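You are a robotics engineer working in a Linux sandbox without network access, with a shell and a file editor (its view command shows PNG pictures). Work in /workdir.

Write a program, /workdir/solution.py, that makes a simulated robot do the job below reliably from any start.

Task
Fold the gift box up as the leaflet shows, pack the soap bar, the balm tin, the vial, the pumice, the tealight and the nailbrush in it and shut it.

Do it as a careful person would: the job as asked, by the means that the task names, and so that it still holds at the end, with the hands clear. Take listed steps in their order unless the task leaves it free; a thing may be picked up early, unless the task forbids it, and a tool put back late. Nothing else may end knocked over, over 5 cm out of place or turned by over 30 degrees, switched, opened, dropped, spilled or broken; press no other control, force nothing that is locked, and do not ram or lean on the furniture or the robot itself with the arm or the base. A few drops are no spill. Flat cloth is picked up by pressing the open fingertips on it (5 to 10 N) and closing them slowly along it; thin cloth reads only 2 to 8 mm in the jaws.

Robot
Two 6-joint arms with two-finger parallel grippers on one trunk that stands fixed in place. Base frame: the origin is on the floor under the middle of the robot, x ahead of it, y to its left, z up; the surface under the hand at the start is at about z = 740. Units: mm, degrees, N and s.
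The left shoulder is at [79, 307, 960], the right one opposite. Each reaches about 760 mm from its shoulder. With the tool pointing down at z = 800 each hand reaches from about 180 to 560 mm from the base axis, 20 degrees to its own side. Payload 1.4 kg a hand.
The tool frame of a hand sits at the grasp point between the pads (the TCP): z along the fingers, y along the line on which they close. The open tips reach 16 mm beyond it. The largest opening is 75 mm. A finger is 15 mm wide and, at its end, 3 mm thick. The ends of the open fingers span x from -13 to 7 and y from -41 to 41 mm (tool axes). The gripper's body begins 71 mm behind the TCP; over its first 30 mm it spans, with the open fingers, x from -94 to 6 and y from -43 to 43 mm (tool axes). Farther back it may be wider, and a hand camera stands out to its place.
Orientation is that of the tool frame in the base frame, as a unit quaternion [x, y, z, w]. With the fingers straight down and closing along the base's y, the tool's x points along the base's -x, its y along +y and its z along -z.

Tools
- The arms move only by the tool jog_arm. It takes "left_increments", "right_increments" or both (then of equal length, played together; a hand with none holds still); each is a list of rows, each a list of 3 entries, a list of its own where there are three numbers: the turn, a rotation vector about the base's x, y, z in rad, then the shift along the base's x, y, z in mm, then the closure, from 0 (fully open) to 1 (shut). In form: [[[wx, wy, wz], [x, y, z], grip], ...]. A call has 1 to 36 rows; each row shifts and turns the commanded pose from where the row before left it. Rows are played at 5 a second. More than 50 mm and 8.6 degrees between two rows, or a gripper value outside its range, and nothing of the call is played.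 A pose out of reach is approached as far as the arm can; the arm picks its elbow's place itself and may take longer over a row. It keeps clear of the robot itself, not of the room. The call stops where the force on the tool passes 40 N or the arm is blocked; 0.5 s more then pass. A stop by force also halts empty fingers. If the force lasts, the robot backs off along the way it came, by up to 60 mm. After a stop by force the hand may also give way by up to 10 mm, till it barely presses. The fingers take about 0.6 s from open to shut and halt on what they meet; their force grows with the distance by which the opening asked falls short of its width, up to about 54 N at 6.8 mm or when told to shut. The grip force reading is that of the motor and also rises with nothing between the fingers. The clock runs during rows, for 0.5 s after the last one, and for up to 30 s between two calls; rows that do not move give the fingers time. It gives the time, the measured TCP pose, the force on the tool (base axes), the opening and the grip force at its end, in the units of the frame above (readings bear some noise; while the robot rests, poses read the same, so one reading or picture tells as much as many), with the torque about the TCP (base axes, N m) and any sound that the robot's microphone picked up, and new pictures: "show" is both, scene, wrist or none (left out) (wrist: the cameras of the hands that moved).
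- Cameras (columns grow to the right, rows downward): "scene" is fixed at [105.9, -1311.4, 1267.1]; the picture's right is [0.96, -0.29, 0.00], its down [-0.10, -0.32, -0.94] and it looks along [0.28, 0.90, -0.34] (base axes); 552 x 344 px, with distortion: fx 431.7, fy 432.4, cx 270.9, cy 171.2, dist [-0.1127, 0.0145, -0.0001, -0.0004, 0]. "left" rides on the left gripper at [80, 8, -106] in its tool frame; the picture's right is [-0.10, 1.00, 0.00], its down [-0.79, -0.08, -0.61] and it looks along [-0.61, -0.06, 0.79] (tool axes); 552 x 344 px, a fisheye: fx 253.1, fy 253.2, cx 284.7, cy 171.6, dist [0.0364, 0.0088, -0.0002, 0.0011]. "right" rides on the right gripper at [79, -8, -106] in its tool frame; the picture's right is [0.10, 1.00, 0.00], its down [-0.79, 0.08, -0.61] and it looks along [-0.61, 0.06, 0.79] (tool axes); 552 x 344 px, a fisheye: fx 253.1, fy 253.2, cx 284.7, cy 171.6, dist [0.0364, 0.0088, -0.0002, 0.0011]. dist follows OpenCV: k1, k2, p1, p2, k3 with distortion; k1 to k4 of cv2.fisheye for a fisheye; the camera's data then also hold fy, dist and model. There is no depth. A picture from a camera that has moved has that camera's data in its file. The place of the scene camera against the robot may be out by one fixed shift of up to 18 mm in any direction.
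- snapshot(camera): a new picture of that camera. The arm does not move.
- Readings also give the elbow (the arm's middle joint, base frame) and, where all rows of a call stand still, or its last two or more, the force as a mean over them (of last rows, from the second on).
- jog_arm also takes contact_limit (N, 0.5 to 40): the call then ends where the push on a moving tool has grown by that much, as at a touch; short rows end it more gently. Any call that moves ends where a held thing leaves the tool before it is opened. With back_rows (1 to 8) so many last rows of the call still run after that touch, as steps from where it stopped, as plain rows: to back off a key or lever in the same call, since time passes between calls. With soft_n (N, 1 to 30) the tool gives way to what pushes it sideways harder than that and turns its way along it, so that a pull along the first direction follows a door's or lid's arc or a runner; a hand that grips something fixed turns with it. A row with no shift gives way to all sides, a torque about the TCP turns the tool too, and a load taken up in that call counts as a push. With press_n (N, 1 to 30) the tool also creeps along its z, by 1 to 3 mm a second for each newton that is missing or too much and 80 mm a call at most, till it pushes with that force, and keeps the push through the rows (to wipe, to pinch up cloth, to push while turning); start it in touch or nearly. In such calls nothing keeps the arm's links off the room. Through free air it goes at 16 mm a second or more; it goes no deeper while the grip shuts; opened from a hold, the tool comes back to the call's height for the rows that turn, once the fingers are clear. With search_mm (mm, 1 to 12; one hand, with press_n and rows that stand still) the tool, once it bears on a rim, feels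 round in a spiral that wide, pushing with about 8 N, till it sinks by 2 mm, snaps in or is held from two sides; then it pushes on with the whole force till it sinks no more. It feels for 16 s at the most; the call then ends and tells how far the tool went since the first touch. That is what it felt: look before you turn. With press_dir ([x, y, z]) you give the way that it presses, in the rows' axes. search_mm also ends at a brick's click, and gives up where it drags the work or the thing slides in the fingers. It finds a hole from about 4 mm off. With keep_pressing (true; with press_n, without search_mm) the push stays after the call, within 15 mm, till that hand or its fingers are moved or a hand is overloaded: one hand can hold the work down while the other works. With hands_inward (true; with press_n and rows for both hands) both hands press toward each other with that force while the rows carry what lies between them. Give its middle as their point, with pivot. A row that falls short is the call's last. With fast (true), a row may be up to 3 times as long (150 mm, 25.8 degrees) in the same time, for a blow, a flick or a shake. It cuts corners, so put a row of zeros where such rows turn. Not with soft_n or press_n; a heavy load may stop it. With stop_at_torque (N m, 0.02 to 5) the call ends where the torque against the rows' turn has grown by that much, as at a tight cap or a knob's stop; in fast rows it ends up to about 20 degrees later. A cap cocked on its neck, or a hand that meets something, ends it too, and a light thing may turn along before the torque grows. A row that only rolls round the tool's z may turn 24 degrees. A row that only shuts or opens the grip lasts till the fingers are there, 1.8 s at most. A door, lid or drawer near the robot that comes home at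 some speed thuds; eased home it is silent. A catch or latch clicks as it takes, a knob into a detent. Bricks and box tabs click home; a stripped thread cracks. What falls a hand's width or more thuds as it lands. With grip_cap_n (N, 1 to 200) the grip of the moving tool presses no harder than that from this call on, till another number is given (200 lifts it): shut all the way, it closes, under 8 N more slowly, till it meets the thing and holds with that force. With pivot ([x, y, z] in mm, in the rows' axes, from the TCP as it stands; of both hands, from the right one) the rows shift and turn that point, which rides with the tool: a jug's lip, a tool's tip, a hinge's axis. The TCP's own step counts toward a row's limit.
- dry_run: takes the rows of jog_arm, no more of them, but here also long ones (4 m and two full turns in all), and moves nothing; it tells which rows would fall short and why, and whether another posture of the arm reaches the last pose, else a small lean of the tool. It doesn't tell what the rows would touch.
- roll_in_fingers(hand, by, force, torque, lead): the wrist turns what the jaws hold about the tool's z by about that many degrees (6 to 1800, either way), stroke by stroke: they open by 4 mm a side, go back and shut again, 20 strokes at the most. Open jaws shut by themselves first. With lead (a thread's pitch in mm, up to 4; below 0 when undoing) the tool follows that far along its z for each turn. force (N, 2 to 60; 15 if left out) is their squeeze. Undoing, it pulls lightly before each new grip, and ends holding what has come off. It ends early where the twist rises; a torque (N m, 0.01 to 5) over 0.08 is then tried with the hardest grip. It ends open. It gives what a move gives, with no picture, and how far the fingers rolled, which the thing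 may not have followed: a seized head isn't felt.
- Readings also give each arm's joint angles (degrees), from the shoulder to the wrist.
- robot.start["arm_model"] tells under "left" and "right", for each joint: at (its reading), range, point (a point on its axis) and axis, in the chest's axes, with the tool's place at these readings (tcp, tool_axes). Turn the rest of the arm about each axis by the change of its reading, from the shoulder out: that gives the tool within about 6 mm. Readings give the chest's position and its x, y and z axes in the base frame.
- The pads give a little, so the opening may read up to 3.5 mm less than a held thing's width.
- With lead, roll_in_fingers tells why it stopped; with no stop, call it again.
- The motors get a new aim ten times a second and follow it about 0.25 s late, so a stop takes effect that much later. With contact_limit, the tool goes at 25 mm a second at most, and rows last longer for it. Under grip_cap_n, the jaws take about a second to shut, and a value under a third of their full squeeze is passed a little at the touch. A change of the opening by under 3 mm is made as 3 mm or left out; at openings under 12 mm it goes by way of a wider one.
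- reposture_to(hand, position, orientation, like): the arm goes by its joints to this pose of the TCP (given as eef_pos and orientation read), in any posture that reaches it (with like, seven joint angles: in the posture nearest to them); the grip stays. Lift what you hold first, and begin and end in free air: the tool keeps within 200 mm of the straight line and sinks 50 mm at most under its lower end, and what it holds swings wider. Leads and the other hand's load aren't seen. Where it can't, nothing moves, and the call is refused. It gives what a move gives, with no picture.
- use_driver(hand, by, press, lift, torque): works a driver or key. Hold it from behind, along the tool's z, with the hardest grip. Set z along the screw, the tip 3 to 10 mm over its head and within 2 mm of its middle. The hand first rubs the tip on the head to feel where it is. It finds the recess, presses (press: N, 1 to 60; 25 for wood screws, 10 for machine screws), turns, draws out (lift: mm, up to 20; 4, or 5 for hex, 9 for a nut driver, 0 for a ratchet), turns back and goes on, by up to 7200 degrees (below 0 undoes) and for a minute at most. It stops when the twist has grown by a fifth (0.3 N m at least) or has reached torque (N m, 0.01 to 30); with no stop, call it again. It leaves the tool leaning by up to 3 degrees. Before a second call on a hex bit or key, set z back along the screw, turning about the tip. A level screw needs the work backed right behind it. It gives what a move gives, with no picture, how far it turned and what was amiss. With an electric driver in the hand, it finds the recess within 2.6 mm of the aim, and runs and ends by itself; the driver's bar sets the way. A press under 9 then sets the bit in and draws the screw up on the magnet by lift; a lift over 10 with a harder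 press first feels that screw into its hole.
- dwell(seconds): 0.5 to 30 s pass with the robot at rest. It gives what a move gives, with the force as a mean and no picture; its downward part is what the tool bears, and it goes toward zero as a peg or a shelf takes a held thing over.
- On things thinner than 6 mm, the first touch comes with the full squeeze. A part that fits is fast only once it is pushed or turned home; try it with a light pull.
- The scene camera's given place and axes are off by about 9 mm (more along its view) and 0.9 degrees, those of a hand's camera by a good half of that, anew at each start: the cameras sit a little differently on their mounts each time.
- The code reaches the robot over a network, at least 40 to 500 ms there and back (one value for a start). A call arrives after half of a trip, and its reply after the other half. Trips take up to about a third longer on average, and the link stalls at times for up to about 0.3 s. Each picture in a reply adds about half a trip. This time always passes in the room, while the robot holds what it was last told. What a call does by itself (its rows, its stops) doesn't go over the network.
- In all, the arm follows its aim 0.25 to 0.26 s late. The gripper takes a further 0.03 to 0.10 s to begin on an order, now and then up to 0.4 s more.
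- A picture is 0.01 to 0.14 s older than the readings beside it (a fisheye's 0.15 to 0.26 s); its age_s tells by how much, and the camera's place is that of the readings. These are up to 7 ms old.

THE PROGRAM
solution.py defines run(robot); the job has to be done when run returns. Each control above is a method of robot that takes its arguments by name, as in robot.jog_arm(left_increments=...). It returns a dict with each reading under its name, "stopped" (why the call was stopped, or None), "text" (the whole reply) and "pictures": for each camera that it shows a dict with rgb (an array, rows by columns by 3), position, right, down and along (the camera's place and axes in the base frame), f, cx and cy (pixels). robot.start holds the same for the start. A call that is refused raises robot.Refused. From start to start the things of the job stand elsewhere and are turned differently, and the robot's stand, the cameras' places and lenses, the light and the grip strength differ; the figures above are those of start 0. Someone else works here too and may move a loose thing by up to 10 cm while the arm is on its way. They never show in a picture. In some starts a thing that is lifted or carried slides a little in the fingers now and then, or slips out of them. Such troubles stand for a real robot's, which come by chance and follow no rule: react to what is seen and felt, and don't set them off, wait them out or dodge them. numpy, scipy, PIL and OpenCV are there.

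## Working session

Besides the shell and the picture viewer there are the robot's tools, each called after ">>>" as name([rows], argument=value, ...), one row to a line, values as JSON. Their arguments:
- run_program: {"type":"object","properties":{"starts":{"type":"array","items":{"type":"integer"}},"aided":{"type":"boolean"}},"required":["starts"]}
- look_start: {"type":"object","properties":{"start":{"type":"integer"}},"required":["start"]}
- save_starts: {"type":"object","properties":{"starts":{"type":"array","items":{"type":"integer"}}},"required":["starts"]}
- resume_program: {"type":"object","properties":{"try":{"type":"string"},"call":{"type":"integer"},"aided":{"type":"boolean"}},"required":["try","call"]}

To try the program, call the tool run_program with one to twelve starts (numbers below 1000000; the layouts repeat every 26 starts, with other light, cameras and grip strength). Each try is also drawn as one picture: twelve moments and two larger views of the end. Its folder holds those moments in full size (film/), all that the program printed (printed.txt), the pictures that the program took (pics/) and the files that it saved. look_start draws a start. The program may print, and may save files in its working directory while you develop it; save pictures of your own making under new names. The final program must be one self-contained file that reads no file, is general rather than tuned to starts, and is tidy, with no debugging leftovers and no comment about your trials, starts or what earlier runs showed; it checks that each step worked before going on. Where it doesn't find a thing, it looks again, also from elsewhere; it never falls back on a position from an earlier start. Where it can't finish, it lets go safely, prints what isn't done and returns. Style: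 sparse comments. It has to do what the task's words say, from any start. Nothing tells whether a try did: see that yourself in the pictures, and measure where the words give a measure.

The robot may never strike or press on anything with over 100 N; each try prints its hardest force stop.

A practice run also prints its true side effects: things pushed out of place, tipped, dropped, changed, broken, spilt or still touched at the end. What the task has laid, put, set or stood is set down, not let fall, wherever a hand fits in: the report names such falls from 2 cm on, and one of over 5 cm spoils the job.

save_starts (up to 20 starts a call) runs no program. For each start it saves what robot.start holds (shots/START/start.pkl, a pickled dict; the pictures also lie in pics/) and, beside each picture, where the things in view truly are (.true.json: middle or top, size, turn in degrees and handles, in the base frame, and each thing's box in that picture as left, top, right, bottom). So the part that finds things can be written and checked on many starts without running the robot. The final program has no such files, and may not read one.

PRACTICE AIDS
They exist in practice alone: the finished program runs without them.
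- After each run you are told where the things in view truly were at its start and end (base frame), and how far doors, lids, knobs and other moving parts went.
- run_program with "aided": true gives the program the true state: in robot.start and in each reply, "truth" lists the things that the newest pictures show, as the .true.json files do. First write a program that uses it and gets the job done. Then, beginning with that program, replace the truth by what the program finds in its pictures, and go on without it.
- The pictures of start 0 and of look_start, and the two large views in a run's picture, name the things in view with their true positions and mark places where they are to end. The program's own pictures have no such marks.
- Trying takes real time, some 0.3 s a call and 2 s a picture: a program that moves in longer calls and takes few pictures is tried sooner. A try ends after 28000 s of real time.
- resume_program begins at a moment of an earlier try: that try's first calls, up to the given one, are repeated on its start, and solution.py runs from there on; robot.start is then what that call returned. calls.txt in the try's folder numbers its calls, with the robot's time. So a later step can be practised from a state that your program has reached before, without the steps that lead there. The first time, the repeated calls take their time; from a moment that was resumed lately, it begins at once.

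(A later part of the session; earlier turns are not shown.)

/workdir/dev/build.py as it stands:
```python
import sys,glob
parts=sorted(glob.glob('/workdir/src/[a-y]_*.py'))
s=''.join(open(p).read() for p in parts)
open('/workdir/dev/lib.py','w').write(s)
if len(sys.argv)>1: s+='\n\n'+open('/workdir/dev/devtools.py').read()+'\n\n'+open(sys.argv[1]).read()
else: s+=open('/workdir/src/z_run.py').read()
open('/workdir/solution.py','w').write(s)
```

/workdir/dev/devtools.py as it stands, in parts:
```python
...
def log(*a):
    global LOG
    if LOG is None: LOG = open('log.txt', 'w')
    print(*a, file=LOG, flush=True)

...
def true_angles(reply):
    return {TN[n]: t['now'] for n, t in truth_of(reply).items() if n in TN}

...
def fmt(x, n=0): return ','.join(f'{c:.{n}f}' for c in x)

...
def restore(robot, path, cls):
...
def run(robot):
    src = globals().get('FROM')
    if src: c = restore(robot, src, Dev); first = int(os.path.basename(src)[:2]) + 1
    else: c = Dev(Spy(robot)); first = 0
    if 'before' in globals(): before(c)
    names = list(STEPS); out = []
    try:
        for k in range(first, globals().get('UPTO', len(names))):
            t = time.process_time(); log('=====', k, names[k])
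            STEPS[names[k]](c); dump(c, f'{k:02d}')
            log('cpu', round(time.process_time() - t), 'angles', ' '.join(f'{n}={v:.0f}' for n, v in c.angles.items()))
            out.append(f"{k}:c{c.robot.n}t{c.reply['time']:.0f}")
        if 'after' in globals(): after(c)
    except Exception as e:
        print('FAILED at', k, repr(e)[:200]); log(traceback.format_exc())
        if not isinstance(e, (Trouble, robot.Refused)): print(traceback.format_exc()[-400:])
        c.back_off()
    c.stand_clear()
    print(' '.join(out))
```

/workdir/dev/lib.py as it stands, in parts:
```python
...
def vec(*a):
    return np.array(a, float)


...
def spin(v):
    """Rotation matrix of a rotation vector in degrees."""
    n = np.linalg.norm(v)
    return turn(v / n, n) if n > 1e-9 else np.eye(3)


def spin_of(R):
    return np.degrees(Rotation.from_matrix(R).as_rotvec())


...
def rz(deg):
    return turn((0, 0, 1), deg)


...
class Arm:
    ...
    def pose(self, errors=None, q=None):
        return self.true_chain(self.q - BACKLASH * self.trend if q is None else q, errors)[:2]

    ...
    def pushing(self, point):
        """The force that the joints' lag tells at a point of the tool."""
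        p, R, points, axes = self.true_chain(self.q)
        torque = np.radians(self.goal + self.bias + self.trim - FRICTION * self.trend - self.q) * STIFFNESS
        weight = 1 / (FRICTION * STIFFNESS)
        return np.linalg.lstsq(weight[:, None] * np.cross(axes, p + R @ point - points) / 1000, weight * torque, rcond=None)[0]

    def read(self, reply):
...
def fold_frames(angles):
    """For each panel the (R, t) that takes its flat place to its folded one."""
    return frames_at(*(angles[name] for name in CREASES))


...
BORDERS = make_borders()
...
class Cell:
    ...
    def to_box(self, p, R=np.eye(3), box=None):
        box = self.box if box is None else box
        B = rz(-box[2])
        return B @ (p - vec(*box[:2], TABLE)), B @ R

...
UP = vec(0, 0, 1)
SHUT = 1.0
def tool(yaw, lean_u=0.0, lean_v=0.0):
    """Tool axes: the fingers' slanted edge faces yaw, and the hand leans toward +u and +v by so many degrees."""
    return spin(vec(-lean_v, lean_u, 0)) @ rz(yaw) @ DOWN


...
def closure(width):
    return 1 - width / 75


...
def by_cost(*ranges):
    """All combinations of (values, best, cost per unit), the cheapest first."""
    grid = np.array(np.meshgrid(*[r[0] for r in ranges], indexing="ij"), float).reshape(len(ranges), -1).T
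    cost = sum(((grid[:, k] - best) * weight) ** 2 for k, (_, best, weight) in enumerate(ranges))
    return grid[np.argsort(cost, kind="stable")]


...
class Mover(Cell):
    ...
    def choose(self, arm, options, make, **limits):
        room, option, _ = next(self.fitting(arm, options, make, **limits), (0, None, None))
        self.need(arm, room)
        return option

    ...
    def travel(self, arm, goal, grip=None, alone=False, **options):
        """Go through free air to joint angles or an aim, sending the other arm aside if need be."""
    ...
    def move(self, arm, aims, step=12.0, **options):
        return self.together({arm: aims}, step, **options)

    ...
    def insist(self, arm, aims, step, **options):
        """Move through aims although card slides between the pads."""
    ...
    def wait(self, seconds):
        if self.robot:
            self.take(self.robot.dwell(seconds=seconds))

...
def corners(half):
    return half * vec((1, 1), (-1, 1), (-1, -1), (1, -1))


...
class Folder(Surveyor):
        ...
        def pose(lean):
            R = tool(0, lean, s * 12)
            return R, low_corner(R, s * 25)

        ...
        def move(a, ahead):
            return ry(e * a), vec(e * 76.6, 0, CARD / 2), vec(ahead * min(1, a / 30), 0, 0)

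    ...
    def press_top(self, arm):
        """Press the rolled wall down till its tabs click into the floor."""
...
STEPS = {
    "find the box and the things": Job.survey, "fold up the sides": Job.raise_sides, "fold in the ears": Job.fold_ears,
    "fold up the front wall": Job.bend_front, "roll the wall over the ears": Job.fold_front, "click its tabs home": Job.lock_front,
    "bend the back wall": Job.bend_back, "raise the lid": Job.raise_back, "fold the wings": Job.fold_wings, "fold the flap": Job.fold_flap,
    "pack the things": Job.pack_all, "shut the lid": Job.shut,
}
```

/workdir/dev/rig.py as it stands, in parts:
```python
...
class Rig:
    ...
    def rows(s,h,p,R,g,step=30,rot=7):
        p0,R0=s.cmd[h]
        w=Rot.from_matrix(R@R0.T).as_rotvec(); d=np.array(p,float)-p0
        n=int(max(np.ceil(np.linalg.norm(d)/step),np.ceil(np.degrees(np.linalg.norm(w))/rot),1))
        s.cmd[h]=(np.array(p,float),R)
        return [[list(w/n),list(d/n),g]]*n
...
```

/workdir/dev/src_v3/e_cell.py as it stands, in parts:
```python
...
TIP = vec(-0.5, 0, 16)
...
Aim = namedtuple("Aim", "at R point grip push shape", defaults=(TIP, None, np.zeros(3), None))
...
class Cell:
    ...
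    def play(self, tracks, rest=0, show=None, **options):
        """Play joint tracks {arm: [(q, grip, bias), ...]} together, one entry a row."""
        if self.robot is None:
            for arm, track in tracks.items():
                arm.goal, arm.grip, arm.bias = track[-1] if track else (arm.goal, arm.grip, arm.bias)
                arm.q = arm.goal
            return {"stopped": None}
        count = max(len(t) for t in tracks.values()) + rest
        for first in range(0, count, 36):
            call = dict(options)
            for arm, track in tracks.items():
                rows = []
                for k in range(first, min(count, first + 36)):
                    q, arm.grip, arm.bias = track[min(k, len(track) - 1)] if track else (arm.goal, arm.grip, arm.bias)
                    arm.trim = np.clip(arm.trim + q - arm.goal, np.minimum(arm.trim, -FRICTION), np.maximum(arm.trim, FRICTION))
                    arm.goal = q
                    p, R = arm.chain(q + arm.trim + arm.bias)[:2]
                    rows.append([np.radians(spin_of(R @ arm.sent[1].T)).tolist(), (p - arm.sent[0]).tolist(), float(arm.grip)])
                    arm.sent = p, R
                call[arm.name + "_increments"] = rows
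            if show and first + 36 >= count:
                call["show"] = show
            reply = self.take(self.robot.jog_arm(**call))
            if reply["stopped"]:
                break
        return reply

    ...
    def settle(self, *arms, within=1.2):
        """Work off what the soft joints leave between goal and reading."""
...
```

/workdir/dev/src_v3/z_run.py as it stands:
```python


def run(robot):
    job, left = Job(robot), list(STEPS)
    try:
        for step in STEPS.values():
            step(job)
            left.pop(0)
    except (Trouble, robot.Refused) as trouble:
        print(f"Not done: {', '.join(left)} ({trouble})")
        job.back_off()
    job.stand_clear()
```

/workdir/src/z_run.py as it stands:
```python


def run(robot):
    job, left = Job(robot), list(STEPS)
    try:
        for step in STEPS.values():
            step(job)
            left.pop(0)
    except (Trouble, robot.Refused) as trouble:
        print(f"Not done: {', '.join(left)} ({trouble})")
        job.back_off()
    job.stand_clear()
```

```bash
cd /workdir; cut -c1-130 runs/056_start5/log.txt | sed 's/ t[0-9]* c[0-9]* [rl]//; s/lag\[[^]]*\] //'
```

```text
 saw 40 left 376,-34,-32 d-3.2,2.5,0.2 n202 0.96 
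 plan left [0] [0, -45, 0, -15, 20] 16
--- -5 5 15 7
touch tip[-1,154,-0] P[-0.1,-2.3,-1.3] w50.2 box[379.0,-36.0,-32.0] 
sq tip[-1,152,-0] P[0.0,-5.9,-1.9] w50.5 
   f1.5 tip[-1.7,150.3,2.4] P[0.5,-5.4,-0.0] edge-0.0
   f3 tip[-1.2,120.6,6.5] P[0.2,-0.7,0.1] edge0.0
--- -5 5 15 11
touch tip[1,154,-0] P[0.2,-2.1,-2.7] w50.2 
sq tip[1,150,-0] P[-0.1,-9.4,-3.1] w51.2 
   f1.5 tip[-0.4,149.8,0.7] P[0.1,-9.4,0.6] edge0.1
   f3 tip[-0.8,94.2,6.9] P[-0.2,-0.5,1.2] edge0.0
--- -5 5 15 17
touch tip[-1,154,-0] P[0.3,-2.4,-2.9] w50.2 
sq tip[-2,148,-0] P[-0.2,-12.4,-3.1] w51.2 
   f1.5 tip[-1.6,148.3,0.3] P[-0.2,-12.7,0.1] edge0.2
   f3 tip[-4.0,66.2,8.2] P[-0.3,0.1,1.0] edge0.0
--- 5 5 -15 7
touch tip[2,155,0] P[-0.3,-2.5,-2.0] w50.2 
sq tip[1,152,0] P[0.2,-6.2,-3.3] w50.5 
   f1.5 tip[0.4,152.3,0.9] P[0.1,-6.1,0.4] edge0.1
   f3 tip[0.3,152.2,4.1] P[-0.1,-6.1,1.7] edge3.4
   f4.5 tip[-2.7,114.9,18.6] P[0.2,-0.0,1.4] edge0.6
--- 5 5 -15 17
touch tip[0,154,-0] P[-0.4,-2.4,-1.9] w50.2 
sq tip[0,149,0] P[-0.5,-13.2,-2.1] w51.2 
   f1.5 tip[-0.0,148.6,2.4] P[-0.4,-13.2,-0.2] edge2.2
   f3 tip[0.1,148.1,6.8] P[-0.1,-13.1,0.5] edge6.9
--- 0 12 0 5
touch tip[-1,150,1] P[0.2,-1.9,-2.5] w50.2 box[378.0,-37.0,-32.0] 
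sq tip[-1,149,0] P[-0.0,-3.8,-2.0] w50.2 
   f1.5 tip[-1.3,149.3,2.3] P[0.2,-3.8,0.5] edge0.8
   f3 tip[-1.4,149.2,4.8] P[0.1,-3.7,1.8] edge3.4
   f4.5 tip[1.2,127.9,16.9] P[-0.2,-0.4,0.9] edge0.1
--- 0 12 0 8
touch tip[0,155,0] P[-0.1,-2.3,-1.9] w50.2 
sq tip[-0,148,1] P[-0.2,-6.3,-2.1] w50.5 
   f1.5 tip[-0.6,147.7,1.4] P[-0.3,-6.2,1.5] edge0.1
   f3 tip[-0.4,147.6,6.1] P[-0.3,-6.3,1.7] edge4.6
   f4.5 tip[-0.3,147.1,11.4] P[0.1,-6.2,1.8] edge9.7
--- 0 25 0 8
touch tip[0,151,1] P[-0.3,-1.8,-1.6] w50.2 
sq tip[0,148,2] P[0.2,-6.5,-1.8] w50.5 
   f1.5 tip[0.3,146.9,4.8] P[0.1,-6.7,0.2] edge2.3
   f3 tip[0.5,146.8,7.6] P[-0.1,-6.6,1.9] edge4.7
   f4.5 tip[-5.4,105.6,21.9] P[0.3,0.7,2.9] edge0.0
--- 0 25 0 17
touch tip[0,151,2] P[0.2,-1.8,-1.9] w50.2 
sq tip[-0,145,2] P[0.1,-12.6,-1.4] w51.2 
   f1.5 tip[-0.3,145.3,3.8] P[-0.2,-12.1,1.1] edge0.9
   f3 tip[-0.1,145.2,7.5] P[-0.2,-12.1,1.0] edge4.5
   f4.5 tip[-0.1,144.4,12.4] P[0.1,-11.8,1.0] edge9.4
--- 0 40 0 17
touch tip[1,150,3] P[0.1,-1.8,-1.8] w50.2 
sq tip[0,145,4] P[-0.7,-13.8,-0.7] w50.8 
   f1.5 tip[-0.1,143.6,9.1] P[-0.4,-12.8,1.0] edge3.1
   f3 tip[-0.5,143.4,10.9] P[-0.5,-12.3,1.9] edge5.1
   f4.5 tip[-0.2,142.4,16.2] P[-1.0,-11.5,3.2] edge10.4
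--- 0 12 0 17
touch tip[-0,150,1] P[-0.2,-1.9,-2.4] w50.2 box[377.0,-38.0,-32.0] 
sq tip[-2,143,1] P[0.0,-12.2,-2.3] w51.2 
   f1.5 tip[-1.7,143.2,1.8] P[-0.6,-12.0,1.9] edge0.0
   f3 tip[-1.8,143.2,4.2] P[-0.4,-11.9,2.3] edge2.5
   f4.5 tip[-1.5,142.5,10.7] P[-0.1,-11.8,1.8] edge8.9
   drag v140 tip[-2.7,139.5,2.0] P[2.5,-0.4,-7.6]
```

```bash
cd /workdir; sed -n '/===== 3/,$p' runs/054_start1/log.txt | cut -c1-170 | grep -v "^  File\|^    \|rehearsed" | head -50; echo; sed -n '/===== 3/,$p' runs/054_start9/log.txt | cut -c1-170 | tail -32
```

```text
===== 3 fold up the front wall
 plan left [15, 0, 55, 40] None 12
hold sideL t365 c158 l tip[13,107,18] lag[-2,0,0] P[0.1,-0.0,0.6] w2.1 sideL=88
hold sideR t365 c158 r tip[15,-107,17] lag[-0,-0,-1] P[-0.1,0.3,1.0] w2.1 
tilted t375 c160 r tip[1,-105,85] lag[-2,2,-1] P[0.9,-0.2,-1.0] w2.1 box[366.0,-53.0,-6.0] z802.0 tilt52 front=52
 saw 166 right 368,-54,-6 d4.3,0.2,-0.4 n172 0.99 sideL=87±0.8(87) sideR=88±4.0(87) front=27±0.9(27)
CHECKPOINT 03 call 166
cpu 8 angles front=27 top=0 inner=0 back=0 lid=0 flap=0 sideL=87 fearL=85 bearL=86 wingL=0 sideR=88 fearR=85 bearR=87 wingR=0
===== 4 roll the wall over the ears
 plan left [0, -10] None 12
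hold sideL t431 c171 l tip[-1,109,18] lag[-1,2,0] P[0.2,-0.3,-1.0] w2.1 sideL=88
hold sideR t431 c171 r tip[-1,-106,17] lag[-1,1,-1] P[0.1,0.0,0.1] w2.1 
 saw 178 right 370,-23,-15 d4.8,0.3,0.1 n142 0.97 sideL=91±0.7(87) sideR=89±4.0(87) front=26±1.6(27)
 plan left [59, 15, 12] [20, -45, -40, 0, 20] 8
   joints [53.6, 15.1, 0.0, 126.6, 38.0, 73.5, -48.5] [-11.8, 0.1, 0.0, 90.0, 74.5, 90.6, 0.2] 0.0 74.9
   >> 180 left hand out of reach, approached as far as the arm can: row 17 (row 17: the arm would meet the robot's body; short by 4.0 mm and 1.0 degrees)
front up t467 c186 l tip[-82,55,94] lag[1,-1,1] P[1.6,-0.1,-1.1] w0.0 box[365.0,-23.0,-15.0] sideR=86 inner=6 top=7 fearL=89 fearR=89 front=82
rolled w44.5 t477 c191 l tip[-55,53,4] lag[1,1,-6] P[-0.5,0.1,0.4] w44.5 box[366.0,-23.0,-15.0] inner=38 front=88 sideR=91 top=97 sideL=91
   >> 192 stopped in row 4 (left hand): the held thing left the tool; the commanded pose is now the measured one
closing w30.7 t480 c193 l tip[-62,53,5] lag[0,1,-4] P[-0.5,0.2,1.4] w30.7 box[365.0,-23.0,-15.0] inner=58
   >> 194 stopped in row 3 (left hand): the held thing left the tool; the commanded pose is now the measured one
closing w20.0 t483 c195 l tip[-68,53,7] lag[-0,1,-1] P[-0.1,0.1,-1.2] w20.0 box[369.0,-25.0,-15.0] inner=103 top=71
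pinched w8.3 t485 c196 l tip[-75,52,8] lag[-1,-0,-1] P[0.2,0.1,0.1] w8.3 box[363.0,-24.0,-15.0] front=90 inner=110
off t490 c199 box[362.0,-23.0,-15.0] 
 saw 204 right 362,-26,-14 d-0.4,-2.2,0.7 n153 0.96 front=93±0.9(90)
CHECKPOINT 04 call 204
cpu 55 angles front=93 top=90 inner=90 back=0 lid=0 flap=0 sideL=90 fearL=90 bearL=86 wingL=0 sideR=90 fearR=90 bearR=87 wingR=0
===== 5 click its tabs home
pressed t508 c207 r tip[-70,-34,52] lag[-0,-4,-0] P[-0.5,0.7,-22.2] w0.0 box[362.0,-24.0,-15.0] inner=108
 saw 210 right 362,-24,-14 d-0.3,0.0,0.5 n204 0.80 
pressed t522 c213 r tip[-69,-34,52] lag[1,-4,-0] P[-0.4,0.6,-21.8] w0.0 box[362.0,-23.0,-15.0] 
 saw 216 right 362,-25,-15 d-0.0,-1.7,0.4 n211 0.83 
pressed t539 c222 r tip[-71,-34,52] lag[-1,-4,-0] P[-0.3,0.6,-21.3] w0.0 
 saw 225 right 363,-24,-15 d0.9,-1.1,0.4 n215 0.84 
Traceback (most recent call last):
<run_path>.Trouble: it did not come out as it should


  File "solution.py", line 2031, in attempt
    act()
    ~~~^^
  File "solution.py", line 2061, in where_room
    look()
    ~~~~^^
  File "solution.py", line 2053, in look_at_tray
    self.look(arm, vec(0, 0, 15), {"sideL": 6, "sideR": 6, **loose} if self.angles["front"] < 70 else loose, 300)
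    ~~~~~~~~~^^^^^^^^^^^^^^^^^^^^^^^^^^^^^^^^^^^^^^^^^^^^^^^^^^^^^^^^^^^^^^^^^^^^^^^^^^^^^^^^^^^^^^^^^^^^^^^^^^^^
  File "solution.py", line 1231, in look
    pic = self.photograph(arm, aim)
  File "solution.py", line 1152, in photograph
    self.travel(arm, goal, 0.0, rest=2)
    ~~~~~~~~~~~^^^^^^^^^^^^^^^^^^^^^^^^
  File "solution.py", line 990, in travel
    return self.run({arm: track or [(goal, grip, np.zeros(6))]}, **{"rest": 1, **options})
           ~~~~~~~~^^^^^^^^^^^^^^^^^^^^^^^^^^^^^^^^^^^^^^^^^^^^^^^^^^^^^^^^^^^^^^^^^^^^^^^
  File "solution.py", line 998, in run
    reply = self.play(tracks, **options)
  File "solution.py", line 675, in play
    reply = self.take(self.robot.jog_arm(**call))
                      ~~~~~~~~~~~~~~~~~~^^^^^^^^
  File "solution.py", line 2193, in g
    s.n += 1; r = f(**kw)
                  ~^^^^^^
           ~~~~~~~~~~~~^^
Refused: row 1 steps farther than a row can; nothing moved
```

```bash
cd /workdir; sed -n '/===== 3/,$p' runs/054_start13/log.txt | cut -c1-170 | grep -v "^  File\|^    \|rehearsed" | head -34; grep -h ">>" runs/054_start*/log.txt | cut -c1-200 | head
```

```text
===== 3 fold up the front wall
 plan left [-15, 10, 65, 40] None 12
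hold sideL t721 c257 l tip[-14,108,18] lag[1,1,0] P[-0.2,-0.2,-1.1] w2.0 box[394.0,6.0,0.0] sideL=88
hold sideR t721 c257 r tip[-17,-108,15] lag[-2,-1,-3] P[0.4,-0.5,2.0] w2.0 
tilted t732 c259 r tip[-26,-107,64] lag[-0,-0,-1] P[0.4,-0.2,-2.3] w2.0 box[390.0,5.0,0.0] z811.0 tilt65 fearR=87 fearL=87 front=65
 saw 265 left 383,7,-0 d-13.3,1.0,-1.0 n172 0.96 sideL=87±0.9(85) sideR=87±0.8 front=35±1.1(35)
CHECKPOINT 03 call 265
cpu 3 angles front=35 top=0 inner=0 back=0 lid=0 flap=0 sideL=87 fearL=85 bearL=90 wingL=0 sideR=87 fearR=85 bearR=90 wingR=0
===== 4 roll the wall over the ears
 plan left [59, 10, 0] [20, -45, -40, 0, 30] 10
front up t771 c271 l tip[-78,61,95] lag[4,2,3] P[1.6,-0.7,-1.0] w0.0 sideR=85 inner=5 fearL=89 top=6 fearR=89 front=85
rolled w45.2 t782 c276 l tip[-51,59,45] lag[5,-0,37] P[3.1,-0.2,-23.1] w45.2 fearL=98 sideR=88 inner=11 top=81 front=91 sideL=88
closing w32.8 t785 c277 l tip[-57,59,45] lag[5,0,38] P[3.4,-0.4,-23.9] w32.8 fearL=95 top=84 inner=10
closing w21.2 t786 c278 l tip[-63,59,45] lag[5,0,38] P[3.4,-0.1,-23.8] w21.2 top=88 inner=8
pinched w0.0 t788 c279 l tip[-67,59,47] lag[6,-0,40] P[3.1,-0.2,-23.0] w0.0 box[397.0,6.0,0.0] fearL=92 top=89 inner=0
TROUBLE the left hand does not feel the doubled wall between its fingers t788 c279 
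 saw 288 left 414,2,-4 d-13.4,1.0,-0.4 n176 0.79 sideL=87±0.7(84) sideR=86±1.1(86) front=81±0.4(52)
 plan left [0, -10] None 12
hold sideL t822 c292 l tip[2,108,17] lag[2,1,-1] P[0.0,0.1,-0.3] w2.0 box[428.0,5.0,-4.0] sideR=88 sideL=87
hold sideR t822 c292 r tip[-2,-107,14] lag[-2,0,-4] P[-0.4,-0.6,2.7] w2.0 
 saw 301 right 386,-0,0 d-12.9,-2.2,-0.8 n155 0.97 front=84±0.3(51)
 plan left [59, -10, 0] [20, -45, -40, 0, 30] 10
front up t863 c308 l tip[-71,55,96] lag[12,-4,3] P[-0.1,-0.1,-0.5] w0.0 box[399.0,2.0,1.0] sideR=86
rolled w46.7 t875 c313 l tip[-63,62,4] lag[-7,3,-4] P[1.0,-0.4,-2.6] w46.7 front=16 sideL=85
closing w32.2 t877 c314 l tip[-62,60,4] lag[-0,1,-3] P[0.4,-0.6,-1.9] w32.2 front=30
closing w20.0 t879 c315 l tip[-66,59,3] lag[2,0,-4] P[-0.4,-0.4,-0.1] w20.0 fearL=88
pinched w2.0 t881 c316 l tip[-71,60,4] lag[2,1,-3] P[-0.2,-0.5,1.1] w2.0 box[400.0,3.0,1.0] fearL=91
TROUBLE the left hand does not feel the doubled wall between its fingers t881 c316 
 saw 325 right 386,2,-0 d-12.9,-1.1,-1.3 n136 0.88 front=71±0.6(30)
 plan left [59, -10, 0] [20, -45, -40, 0, 30] 10
front up t929 c332 l tip[-67,55,96] lag[15,-4,3] P[0.0,-0.2,-0.5] w0.0 
rolled w45.2 t941 c337 l tip[-61,62,4] lag[-5,3,-4] P[1.0,-0.4,-2.0] w45.2 front=20
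closing w32.2 t942 c338 l tip[-61,59,3] lag[2,0,-4] P[-0.1,-0.5,-0.9] w32.2 fearL=88 front=30
closing w20.3 t944 c339 l tip[-67,60,3] lag[2,1,-4] P[-0.2,-0.5,-0.5] w20.3 sideL=83
   >> 180 left hand out of reach, approached as far as the arm can: row 17 (row 17: the arm would meet the robot's body; short by 4.0 mm and 1.0 degrees)
   >> 192 stopped in row 4 (left hand): the held thing left the tool; the commanded pose is now the measured one
   >> 194 stopped in row 3 (left hand): the held thing left the tool; the commanded pose is now the measured one
```

```bash
cd /workdir; grep -l "click" runs/*/log.txt runs/*/printed.txt 2>/dev/null | head -20; for f in $(grep -l "click" runs/*/printed.txt runs/*/log.txt 2>/dev/null | head -3); do echo == $f; grep -n -B14 -A4 "click" $f | cut -c1-190 | head -44; done
```

```text
runs/054_start1/log.txt
runs/030_start1/printed.txt
runs/031_start1/printed.txt
runs/033_start1/printed.txt
== runs/030_start1/printed.txt
1-   >> 1 the left forearm leant on something, up to 8 N
2-   >> 2 the right forearm leant on something, up to 5 N
3-placed t387 r tip[0,-108,19] lag[0,-1,1] P[-0.5,0.6,-2.0] box[373. -60.  -6.] sideR=88
4-tilted t396 r tip[37,-107,68] lag[3,-1,1] P[-0.9,0.6,-1.1] box[397. -62.  -6.] z796.0 tilt44 
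5-back t400 r tip[-0,-107,19] lag[-0,-0,1] P[2.7,0.6,-4.5] box[372. -59.  -6.] 
6-free t416 box[341. -59.  -4.] back=16
7-CHECKPOINT tipped call 170
8- plan right [0, -15, 55] None 14
9- plan left [0, -45, 15] None 14
10:   >> 30 heard: click, click
11:lid 45 t433 r tip[180,-125,68] lag[-7,1,-5] P[-0.2,0.4,1.9] box[341. -58.  -3.] z743.0 tilt1 wingR=3 fearL=90 top=80 lid=4 [heard: click, click]
12-lid 70 t435 r tip[140,-127,104] lag[-4,-1,-9] P[-1.0,0.6,2.2] box[341. -58.  -3.] z744.0 tilt2 lid=7
13-lid 90 t437 r tip[97,-129,121] lag[-2,-3,-9] P[-1.5,0.6,2.0] box[341. -58.  -3.] z744.0 tilt2 
14-lid 112 t439 r tip[63,-130,122] lag[6,-4,-6] P[-2.9,0.3,1.2] box[340. -59.  -3.] z744.0 tilt2 wingR=6 lid=14
15-off t447 box[340. -59.  -4.] wingR=2
== runs/031_start1/printed.txt
1-['gift box', 'soap bar', 'inside', 'balm tin', 'vial', 'pumice', 'tealight', 'nailbrush', 'wall top', 'inner wall', 'front wall', 'right side', 'left front ear', 'right back ear', 'left si
2-['gift box', 'soap bar', 'inside', 'balm tin', 'vial', 'pumice', 'tealight', 'nailbrush', 'wall top', 'inner wall', 'front wall', 'right side', 'left front ear', 'right back ear', 'left si
3-press 0 t380 r tip[-73,-59,53] lag[-1,-0,-0] P[-0.0,-0.0,0.4] 
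4-{'top': 78.5, 'inner': 100.5, 'front': 89.5}
5:   >> 4 heard: click, click
6:press 5 t381 r tip[-73,-60,52] lag[-1,-0,-1] P[-0.0,0.0,-4.4] top=81 inner=98 [heard: click, click]
7-{'top': 80.7, 'inner': 98.3, 'front': 89.5}
8-press 10 t382 r tip[-73,-60,52] lag[-1,-1,-1] P[0.1,0.1,-9.6] 
9-{'top': 80.7, 'inner': 98.3, 'front': 89.5}
10-press 20 t384 r tip[-73,-60,51] lag[-1,-1,-2] P[-0.1,-0.2,-18.6] top=87 inner=92
== runs/033_start1/printed.txt
1-   >> 2 taken
2- saw 1 right [345.7 -58.4  -3.6] [ 0.9 -1.1  0.2] n211 0.88 back=16±0.3(16)
3- plan right [0, -15, 55] None 14
4- plan left [0, -70, 45] None 7
5:   >> 9 heard: click, click
6-lid t454 r tip[41,-130,117] lag[3,-4,-4] P[-2.3,1.4,-0.4] w0.0 box[340. -61.  -5.] z745.0 tilt2 wingR=6 top=80
7-off t458 box[340. -60.  -4.] z743.0 tilt1 wingR=2
8-   >> 15 taken
9- saw 2 right [345.8 -56.8  -4.7] [ 2.  -1.5  0. ] n178 0.79 back=44±0.9 lid=11±1.3
```

```bash
cd /workdir; grep -n "click" runs/054_start1/log.txt | cut -c1-200; cat runs/031_start1/printed.txt | cut -c1-170 | tail -14; grep -h "pinched" runs/02*/printed.txt runs/03*/printed.txt | cut -c1-170 | head; python - <<'E'
import cv2,numpy as np,glob
f=sorted(glob.glob('/workdir/runs/054_start1/pics/*right.png'))[-1]; print(f)
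a=cv2.imread(f); b=cv2.imread(sorted(glob.glob('/workdir/runs/054_start1/saw*.jpg'))[-1])
cv2.imwrite('/workdir/tmp/m.png',cv2.resize(a,None,fx=2.4,fy=2.4,interpolation=cv2.INTER_CUBIC))
E
```

```text
121:===== 5 click its tabs home
133:    self.repeat(lambda: self.press_top(self.arm_at(self.near_first()[0])), lambda failed: self.clicks, self.look_at_tray, 3)
press 5 t381 r tip[-73,-60,52] lag[-1,-0,-1] P[-0.0,0.0,-4.4] top=81 inner=98 [heard: click, click]
{'top': 80.7, 'inner': 98.3, 'front': 89.5}
press 10 t382 r tip[-73,-60,52] lag[-1,-1,-1] P[0.1,0.1,-9.6] 
{'top': 80.7, 'inner': 98.3, 'front': 89.5}
press 20 t384 r tip[-73,-60,51] lag[-1,-1,-2] P[-0.1,-0.2,-18.6] top=87 inner=92
{'top': 86.6, 'inner': 92.5, 'front': 89.5}
press 30 t385 r tip[-76,-64,47] lag[-4,-5,-6] P[-0.3,-0.3,-26.6] top=91 inner=88
{'top': 91.1, 'inner': 88.1, 'front': 89.6}
{'top': 91.1, 'inner': 88.0, 'front': 89.4}
CHECKPOINT pressed call 156
near
at [-0.3  0.2  0.4]
near
at [-0.5 -0.4  0.9]
pinched w0.0 t299 r tip[-74,-60,12] lag[-0,-1,-3] P[-0.2,0.1,0.4] 
pinched w2.1 t372 r tip[-82,-62,14] lag[-9,-3,-1] P[1.9,-0.4,-1.5] box[204. -79.  83.] z746.0 tilt4 sideR=84
pinched w0.0 t373 r tip[-44,-56,54] lag[29,3,39] P[0.6,0.9,-20.4] fearR=147 top=64 sideL=76 fearL=147
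pinched w16.1 t358 r tip[-69,-61,27] lag[5,-2,5] P[-0.8,0.6,-3.6] box[399. -65.  -7.] top=94 inner=67 front=89
pinched w15.6 F50.2 t356 r tip[-69,-59,30] lag[4,0,8] P[-0.2,0.1,-6.3] box[398. -62.  -6.] fearR=90 top=96 inner=64 front=89
pinched w8.6 F47.0 t363 r tip[-74,-61,5] lag[-0,-2,-2] P[-0.0,0.2,0.7] box[397. -63.  -7.] sideL=89 inner=106 top=74
/workdir/runs/054_start1/pics/268_right.png
```

View /workdir/tmp/m.png

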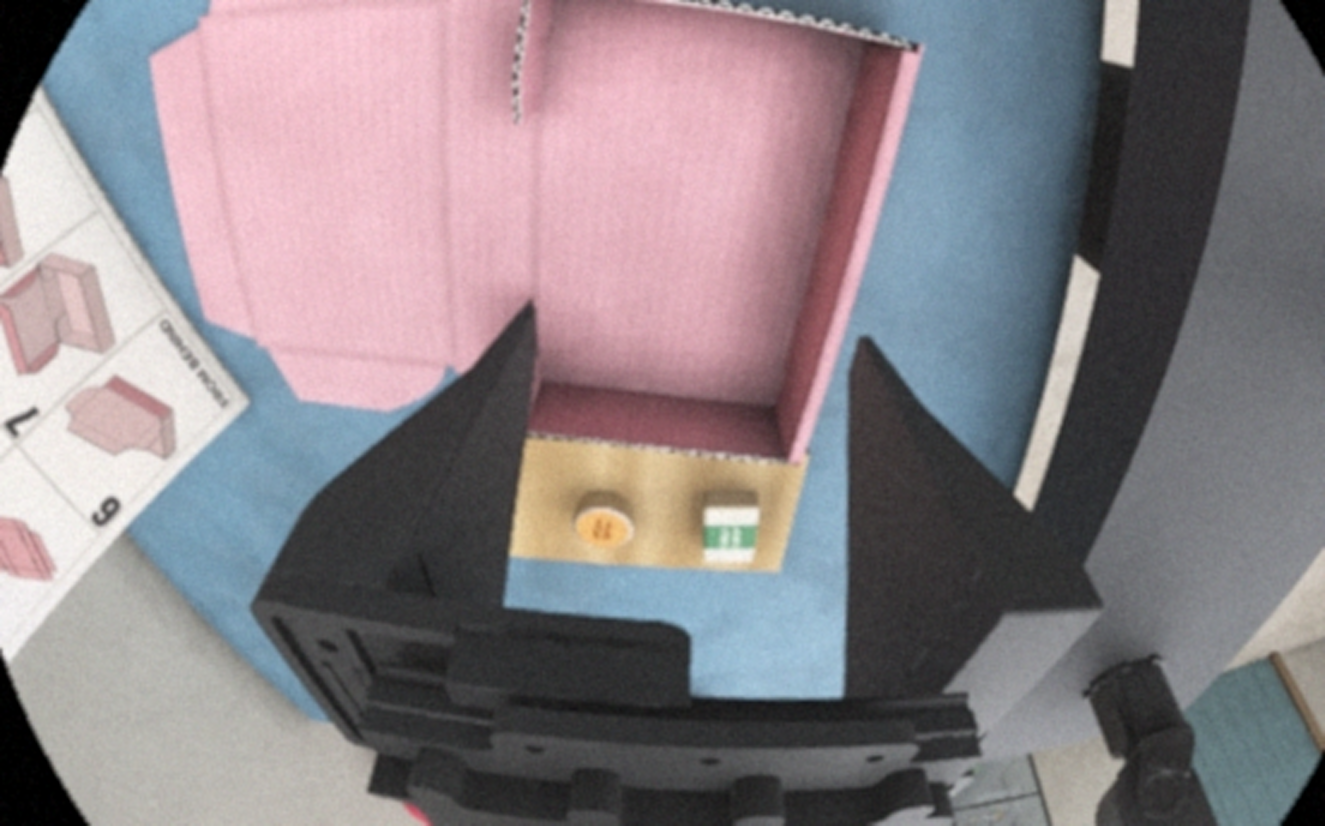

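```bash
cd /workdir; python - <<'E'
def sub(p,a,b,n=1):
    s=open(p).read(); assert s.count(a)>=1,(p,a); open(p,'w').write(s.replace(a,b))
sub('src/e_cell.py','''                    rows.append([np.radians(spin_of(R @ arm.sent[1].T)).tolist(), (p - arm.sent[0]).tolist(), float(arm.grip)])
                    arm.sent = p, R
''','''                    w, shift = spin_of(R @ arm.sent[1].T), p - arm.sent[0]
                    w, shift = np.array([w, shift]) / max(1, np.linalg.norm(w) / 8.5, np.linalg.norm(shift) / 49)
                    rows.append([np.radians(w).tolist(), shift.tolist(), float(arm.grip)])
                    arm.sent = arm.sent[0] + shift, spin(w) @ arm.sent[1]
''')
sub('dev/devtools.py',"names = list(STEPS); out = []","names = list(STEPS); out = []; k = 0")
E
cat > dev/e22.py <<'E'
FROM='/workdir/runs/054_start1/04.state'; UPTO=5
def ang(c,tag,arm):
    a=true_angles(c.reply); log(f"{tag} w{arm.width:.1f} F{c.reply[arm.name+'_finger_force']:.0f}",a.get('front'),a.get('top'),a.get('inner'),c.clicks)
def after(c):
    arm=c.left
    def aims(v,lu,lv):
        R=tool(-90*arm.side,lu,arm.side*lv); end=Aim(vec(-73.3,v,10),R,TIP,closure(36))
        return [end._replace(at=end.at+60*UP),end]
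    o=c.choose(arm,by_cost(((-59,-20,0,20,59),20,0.2),((0,),0,1),((0,12),0,1)),aims); log(o)
    A=aims(*o); c.travel(arm,A[0]); c.move(arm,A[1:],8,rest=1); c.settle(arm); ang(c,'start',arm)
    for cap in (6,10,15,20,30):
        c.insist(arm,[A[1]._replace(grip=SHUT)],5,rest=6,grip_cap_n=cap); ang(c,f'cap{cap}',arm)
        c.wait(2); ang(c,'  wait',arm)
    for cap in (15,6):
        c.insist(arm,[A[1]._replace(grip=SHUT)],5,rest=6,grip_cap_n=cap); ang(c,f'cap{cap}',arm)
    c.move(arm,[A[1]],rest=3,grip_cap_n=200); ang(c,'open',arm)
    c.move(arm,A[:1],10)
    c.press_top(c.right); ang(c,'pressed',arm)
E
python dev/build.py dev/e22.py
```

```text
(no output)
```

>>> resume_program(try="runs/054_start1", call=204, aided=true)

```text
start 1: the program ran to its end; ended at 549 s after 22 calls; force stops 0; side effects: none; picture: runs/057_start1/film.png
truly, at the start (base frame, mm): gift box middle [362.0, -56.0, 741.0], turned -97.0 degrees; soap bar middle [357.0, 182.0, 757.0], turned -96.0 degrees; gift box inside top [364.0, -56.0, 743.0], turned -97.0 degrees; balm tin middle [440.0, 167.0, 757.0], turned -110.0 degrees; vial middle [524.0, 151.0, 757.0], turned -103.0 degrees; pumice middle [339.0, -346.0, 757.0], turned 59.0 degrees; tealight middle [418.0, -379.0, 756.0], turned 67.0 degrees; nailbrush middle [496.0, -413.0, 757.0], turned 73.0 degrees; yellow t-shirt middle [492.0, 481.0, 773.0], its own corners (two of the hem, then the upper outer ends) [[507.0, 525.0, 741.0], [512.0, 470.0, 741.0], [511.0, 382.0, 741.0], [441.0, 526.0, 741.0]], the middle of its top edge [490.0, 451.0, 797.0], 19% lying open; muslin middle [504.0, -653.0, 754.0], its own corners [[494.0, -583.0, 741.0], [440.0, -628.0, 741.0], [534.0, -691.0, 767.0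], [579.0, -621.0, 741.0]], 22% lying open; brush board middle [418.0, -379.0, 744.0], turned 67.0 degrees; soap board middle [440.0, 167.0, 744.0], turned -100.0 degrees; gift box left front ear middle [276.0, 86.0, 741.0], turned to -0.0 degrees (shut 90.0, open 0.0); gift box left side middle [378.0, 74.0, 741.0], turned to 0.0 degrees (shut 90.0, open 0.0)
truly, at the end (base frame, mm): gift box middle [474.0, 217.0, 764.0], turned -84.0 degrees; soap bar middle [357.0, 182.0, 757.0], turned -96.0 degrees; gift box inside top [475.0, 217.0, 765.0], turned -84.0 degrees; balm tin middle [440.0, 167.0, 757.0], turned -110.0 degrees; vial middle [524.0, 151.0, 757.0], turned -103.0 degrees; pumice middle [339.0, -346.0, 757.0], turned 59.0 degrees; tealight middle [418.0, -379.0, 756.0], turned 67.0 degrees; nailbrush middle [496.0, -413.0, 757.0], turned 73.0 degrees; gift box left front ear middle [390.0, 289.0, 781.0], turned to 85.5 degrees (shut 90.0, open 0.0); gift box inner wall middle [392.0, 214.0, 814.0], turned to 63.7 degrees (shut 90.0, open 0.0); gift box wall top middle [368.0, 210.0, 807.0], turned to 53.6 degrees (shut 90.0, open 0.0); gift box left side middle [462.0, 326.0, 775.0], turned to 87.3 degrees (shut 90.0, open 0.0); gift box front wall middle [382.0, 209.0, 784.0], turned to 51.4 degrees (shut 90.0, open 0.0); brush board middle [418.0, -379.0, 744.0], turned 67.0 degrees; yellow t-shirt middle [492.0, 481.0, 773.0], its own corners (two of the hem, then the upper outer ends) [[507.0, 525.0, 741.0], [512.0, 470.0, 741.0], [511.0, 382.0, 741.0], [441.0, 526.0, 741.0]], the middle of its top edge [490.0, 451.0, 797.0], 19% lying open; gift box left back ear middle [540.0, 307.0, 778.0], turned to 85.3 degrees (shut 90.0, open 0.0)
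truly, parts that move: gift box left front ear turns from 90 (shut) to 0 (open) degrees: -0 at the start, -29.2 to 147.1 on the way, 85.5 at the end; gift box left side turns from 90 (shut) to 0 (open) degrees: 0 at the start, 0 to 147.1 on the way, 87.3 at the end; gift box front wall turns from 90 (shut) to 0 (open) degrees: -0 at the start, -0 to 90.7 on the way, 51.4 at the end; gift box wall top turns from 90 (shut) to 0 (open) degrees: -0 at the start, -0 to 98.2 on the way, 53.6 at the end; gift box inner wall turns from 90 (shut) to 0 (open) degrees: -0 at the start, -0 to 109.6 on the way, 63.7 at the end; gift box left back ear turns from 90 (shut) to 0 (open) degrees: 0 at the start, -29.1 to 147.8 on the way, 85.3 at the end; gift box right front ear turns from 90 (shut) to 0 (open) degrees: -0 at the start, -30.3 to 147.5 on the way, 89.3 at the end; gift box right side turns from 90 (shut) to 0 (open) degrees: 0 at the start, 0 to 147.4 on the way, 89.3 at the end
FAILED at 0 Trouble('a move was stopped: stopped in row 7 (left hand): the held thing left the tool; the commanded pose is now the measured one')
```

```bash
cd /workdir; cut -c1-150 runs/057_start1/log.txt
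```

```text
[20.  0.  0.]
start w36.4 F0 89.8 69.7 108.6 0
cap6 w9.1 F9 90.0 70.5 109.6 0
  wait w9.1 F9 90.0 70.6 109.5 0
cap10 w9.1 F9 90.0 70.6 109.5 0
  wait w9.1 F9 89.9 70.6 109.4 0
cap15 w8.8 F16 90.0 70.7 109.4 0
  wait w8.8 F16 89.9 70.7 109.4 0
cap20 w8.8 F16 89.9 70.7 109.4 0
  wait w8.8 F16 89.9 70.7 109.4 0
cap30 w8.6 F27 90.0 70.7 109.4 0
  wait w8.6 F27 90.0 70.8 109.4 0
cap15 w8.8 F18 89.9 70.8 109.3 0
cap6 w9.1 F7 89.9 70.8 109.3 0
open w36.4 F1 86.2 66.9 78.2 0
   >> 225 stopped in row 7 (left hand): the held thing left the tool; the commanded pose is now the measured one
Traceback (most recent call last):
  File "solution.py", line 2272, in run
    if 'after' in globals(): after(c)
                             ~~~~~^^^
  File "solution.py", line 2298, in after
    c.press_top(c.right); ang(c,'pressed',arm)
    ~~~~~~~~~~~^^^^^^^^^
  File "solution.py", line 1726, in press_top
    self.travel(arm, down[0])
    ~~~~~~~~~~~^^^^^^^^^^^^^^
  File "solution.py", line 977, in travel
    self.park(other)
    ~~~~~~~~~^^^^^^^
  File "solution.py", line 996, in park
    self.travel(arm, PARKED, alone=True)
    ~~~~~~~~~~~^^^^^^^^^^^^^^^^^^^^^^^^^
  File "solution.py", line 992, in travel
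    return self.run({arm: track or [(goal, grip, np.zeros(6))]}, **{"rest": 1, **options})
           ~~~~~~~~^^^^^^^^^^^^^^^^^^^^^^^^^^^^^^^^^^^^^^^^^^^^^^^^^^^^^^^^^^^^^^^^^^^^^^^
  File "solution.py", line 1005, in run
    raise Trouble("a move was stopped: " + str(reply["stopped"]))
<run_path>.Trouble: a move was stopped: stopped in row 7 (left hand): the held thing left the tool; the commanded pose is now the measured one
```

```bash
cd /workdir; cat > dev/e22.py <<'E'
FROM='/workdir/runs/054_start1/04.state'; UPTO=5
def ang(c,tag,arm):
    a=true_angles(c.reply); p,R=c.to_box(*arm.pose()); log(f"{tag} tip[{fmt(p+R@TIP)}] P[{fmt(rz(-c.box[2])@arm.pushing(TIP))}] w{arm.width:.1f} F{c.reply[arm.name+'_finger_force']:.0f}",a.get('front'),a.get('top'),a.get('inner'),c.clicks)
def after(c):
    arm=c.left
    def aims(v,lu,lv):
        R=tool(-90*arm.side,lu,arm.side*lv); end=Aim(vec(-73.3,v,22),R,TIP,closure(36))
        return [end._replace(at=end.at+60*UP),end]
    o=c.choose(arm,by_cost(((-59,-20,0,20,59),20,0.2),((0,),0,1),((0,12),0,1)),aims); log(o)
    A=aims(*o); c.travel(arm,A[0]); c.move(arm,A[1:],8,rest=1); c.settle(arm); ang(c,'start',arm)
    S=A[1]._replace(grip=SHUT)
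    c.insist(arm,[S],5,rest=6,grip_cap_n=9); ang(c,'cap',arm)
    for f in (5,10,14,18,22,26):
        c.insist(arm,[S._replace(push=-f*UP)],5,rest=2); ang(c,f'push{f}',arm)
    c.insist(arm,[S._replace(at=S.at-14*UP)],5,rest=2); ang(c,'relaxed',arm)
    c.move(arm,[A[1]._replace(at=S.at-14*UP)],rest=3,grip_cap_n=200); ang(c,'open',arm)
    c.move(arm,[A[1]._replace(grip=0.0),A[0]._replace(grip=0.0)],10); ang(c,'off',arm)
    if c.clicks: c.press_top(c.right); ang(c,'pressed',arm)
E
python dev/build.py dev/e22.py
```

```text
(no output)
```

>>> resume_program(try="runs/054_start1", call=204, aided=true)

```text
start 1: the program ran to its end; ended at 534 s after 17 calls; force stops 0; side effects: none; picture: runs/058_start1/film.png
truly, at the start (base frame, mm): gift box middle [362.0, -56.0, 741.0], turned -97.0 degrees; soap bar middle [357.0, 182.0, 757.0], turned -96.0 degrees; gift box inside top [364.0, -56.0, 743.0], turned -97.0 degrees; balm tin middle [440.0, 167.0, 757.0], turned -110.0 degrees; vial middle [524.0, 151.0, 757.0], turned -103.0 degrees; pumice middle [339.0, -346.0, 757.0], turned 59.0 degrees; tealight middle [418.0, -379.0, 756.0], turned 67.0 degrees; nailbrush middle [496.0, -413.0, 757.0], turned 73.0 degrees; yellow t-shirt middle [492.0, 481.0, 773.0], its own corners (two of the hem, then the upper outer ends) [[507.0, 525.0, 741.0], [512.0, 470.0, 741.0], [511.0, 382.0, 741.0], [441.0, 526.0, 741.0]], the middle of its top edge [490.0, 451.0, 797.0], 19% lying open; muslin middle [504.0, -653.0, 754.0], its own corners [[494.0, -583.0, 741.0], [440.0, -628.0, 741.0], [534.0, -691.0, 767.0], [579.0, -621.0, 741.0]], 22% lying open; brush board middle [418.0, -379.0, 744.0], turned 67.0 degrees; soap board middle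 [440.0, 167.0, 744.0], turned -100.0 degrees; gift box left front ear middle [276.0, 86.0, 741.0], turned to -0.0 degrees (shut 90.0, open 0.0); gift box left side middle [378.0, 74.0, 741.0], turned to 0.0 degrees (shut 90.0, open 0.0)
truly, at the end (base frame, mm): gift box middle [357.0, -21.0, 742.0], turned -104.0 degrees; soap bar middle [357.0, 182.0, 757.0], turned -96.0 degrees; gift box inside top [359.0, -22.0, 743.0], turned -104.0 degrees; balm tin middle [440.0, 167.0, 757.0], turned -110.0 degrees; vial middle [524.0, 151.0, 757.0], turned -103.0 degrees; pumice middle [339.0, -346.0, 757.0], turned 59.0 degrees; tealight middle [418.0, -379.0, 756.0], turned 67.0 degrees; nailbrush middle [496.0, -413.0, 757.0], turned 73.0 degrees; brush board middle [418.0, -379.0, 744.0], turned 67.0 degrees; yellow t-shirt middle [492.0, 481.0, 773.0], its own corners (two of the hem, then the upper outer ends) [[507.0, 525.0, 741.0], [512.0, 470.0, 741.0], [511.0, 382.0, 741.0], [441.0, 526.0, 741.0]], the middle of its top edge [490.0, 451.0, 797.0], 19% lying open; gift box right side middle [331.0, -125.0, 766.0], turned to 89.6 degrees (shut 90.0, open 0.0); soap board middle [440.0, 167.0, 744.0], turned -100.0 degrees; gift box right back ear middle [410.0, -117.0, 766.0], turned to 86.0 degrees (shut 90.0, open 0.0); gift box left side middle [384.0, 82.0, 766.0], turned to 89.5 degrees (shut 90.0, open 0.0); gift box right lid wing middle [521.0, -188.0, 742.0], turned to 0.3 degrees (shut 90.0, open 0.0); gift box right front ear middle [267.0, -78.0, 766.0], turned to 89.6 degrees (shut 90.0, open 0.0)
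truly, parts that move: gift box left front ear turns from 90 (shut) to 0 (open) degrees: -0 at the start, -0 to -0 on the way, -0 at the end; gift box left side turns from 90 (shut) to 0 (open) degrees: 0 at the start, 0 to 89.6 on the way, 89.5 at the end; gift box wall top turns from 90 (shut) to 0 (open) degrees: 69.7 at the start, 69.7 to 75.3 on the way, 75.3 at the end; gift box inner wall turns from 90 (shut) to 0 (open) degrees: 108.6 at the start, 103.6 to 110 on the way, 103.6 at the end; gift box front wall turns from 90 (shut) to 0 (open) degrees: 89.8 at the start, 89.6 to 90 on the way, 89.6 at the end; gift box right side turns from 90 (shut) to 0 (open) degrees: 89.6 at the start, 89.6 to 89.6 on the way, 89.6 at the end; gift box right back ear turns from 90 (shut) to 0 (open) degrees: 86.1 at the start, 86 to 86.1 on the way, 86 at the end; gift box right front ear turns from 90 (shut) to 0 (open) degrees: 89.6 at the start, 89.6 to 89.6 on the way, 89.6 at the end
```

```bash
cd /workdir; cut -c1-150 runs/058_start1/log.txt
```

```text
[20.  0.  0.]
start tip[-73,20,21] P[0,0,1] w36.4 F0 89.8 69.7 108.6 0
cap tip[-73,20,21] P[0,-0,1] w9.1 F13 90.0 70.0 110.0 0
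push5 tip[-73,20,20] P[0,0,-3] w9.1 F13 90.0 70.2 109.9 0
push10 tip[-73,20,19] P[0,0,-8] w9.1 F14 90.0 70.5 109.6 0
push14 tip[-74,20,18] P[0,0,-11] w8.6 F36 89.9 72.8 107.4 0
push18 tip[-74,20,18] P[0,0,-15] w8.6 F36 89.9 72.8 107.4 0
push22 tip[-74,20,18] P[0,0,-19] w8.6 F36 89.9 72.9 107.3 0
push26 tip[-74,20,17] P[0,0,-22] w8.6 F36 89.9 73.0 107.2 0
relaxed tip[-73,20,19] P[1,0,-7] w8.6 F36 89.9 73.0 107.2 0
open tip[-74,21,20] P[1,0,-7] w35.6 F0 89.6 75.3 103.6 0
off tip[-74,20,81] P[0,0,1] w74.9 F0 89.6 75.3 103.6 0
```

```bash
cd /workdir; sed -n '/===== 3/,/===== 5/p' runs/054_start1/log.txt | grep rehearsed | cut -c1-50 | awk 'NR%2==1' | head -20; cat > dev/v1.py <<'E'
import sys,pickle; sys.path.insert(0,'/workdir/dev')
src=open('/workdir/dev/lib.py').read()+'\n'+open('/workdir/dev/devtools.py').read()
exec(src)
def load(p): return restore(None,p,Dev)
def plan_view(c,path='/workdir/tmp/m.png'):
    im=np.full((700,1300,3),255,np.uint8)
    px=lambda P: np.rint(np.c_[650-P[:,1],800-P[:,0]]).astype(np.int32)
    for k,b in c.blocks.items():
        cv2.polylines(im,[px(corners(b.half)@rz(b.turn)[:2,:2].T+b.at)],True,(255,0,0) if b.top<760 else (0,0,255))
    fr=fold_frames(c.angles)
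    for n,f in BORDERS.items(): cv2.polylines(im,[px((f@fr[n][0].T+fr[n][1])@rz(c.box[2]).T+(*c.box[:2],0))],True,(0,128,0))
    cv2.imwrite(path,im)
if __name__=='__main__':
    c=load(sys.argv[1]); plan_view(c); print(c.box)
    for k,b in c.blocks.items(): print(k,b.at,round(b.turn),b.half,b.top)
E
OMP_NUM_THREADS=1 python dev/v1.py runs/054_start1/03.state
```

```text
rehearsed [369.4 -52.7  -6.3] 12 t347 c152 
rehearsed [368.3 -53.8  -6.4] -inf t389 c166 
rehearsed [375. -70.   0.] 5 t389 c166 
rehearsed [365. -70.   0.] 5 t389 c166 
rehearsed [370. -20. -15.] 10 t389 c166 
[368.3 -53.8  -6.4]
trunk [-145.    0.] 0 [300. 420.] 850
vial [531. 157.] 68 [30.5 15. ] 766.0
soap bar [364. 185.] 84 [27.5 18. ] 767.0
balm tin [449. 170.] 0 [20.5 20.5] 766.0
tealight [ 424. -380.] 0 [19. 19.] 764.0
nailbrush [ 503. -414.] 74 [31. 14.] 767.0
pumice [ 345. -346.] 60 [28. 18.] 767.0
0 [448. 168.] 168 [130.  60.] 748.0
1 [ 424. -376.] 156 [130.  60.] 748.0
2 [529.  505.3] 53 [106.6 105.5] 785.0
3 [529.  505.3] 53 [81.6 80.5] 860.0
4 [ 528.2 -660.2] 73 [66.1 88.6] 785.0
5 [ 528.2 -660.2] 73 [41.1 63.6] 860.0
6 [ 848.4 -112. ] 4 [146.5 256.1] 785.0
7 [ 848.4 -112. ] 4 [121.5 231.1] 860.0
```

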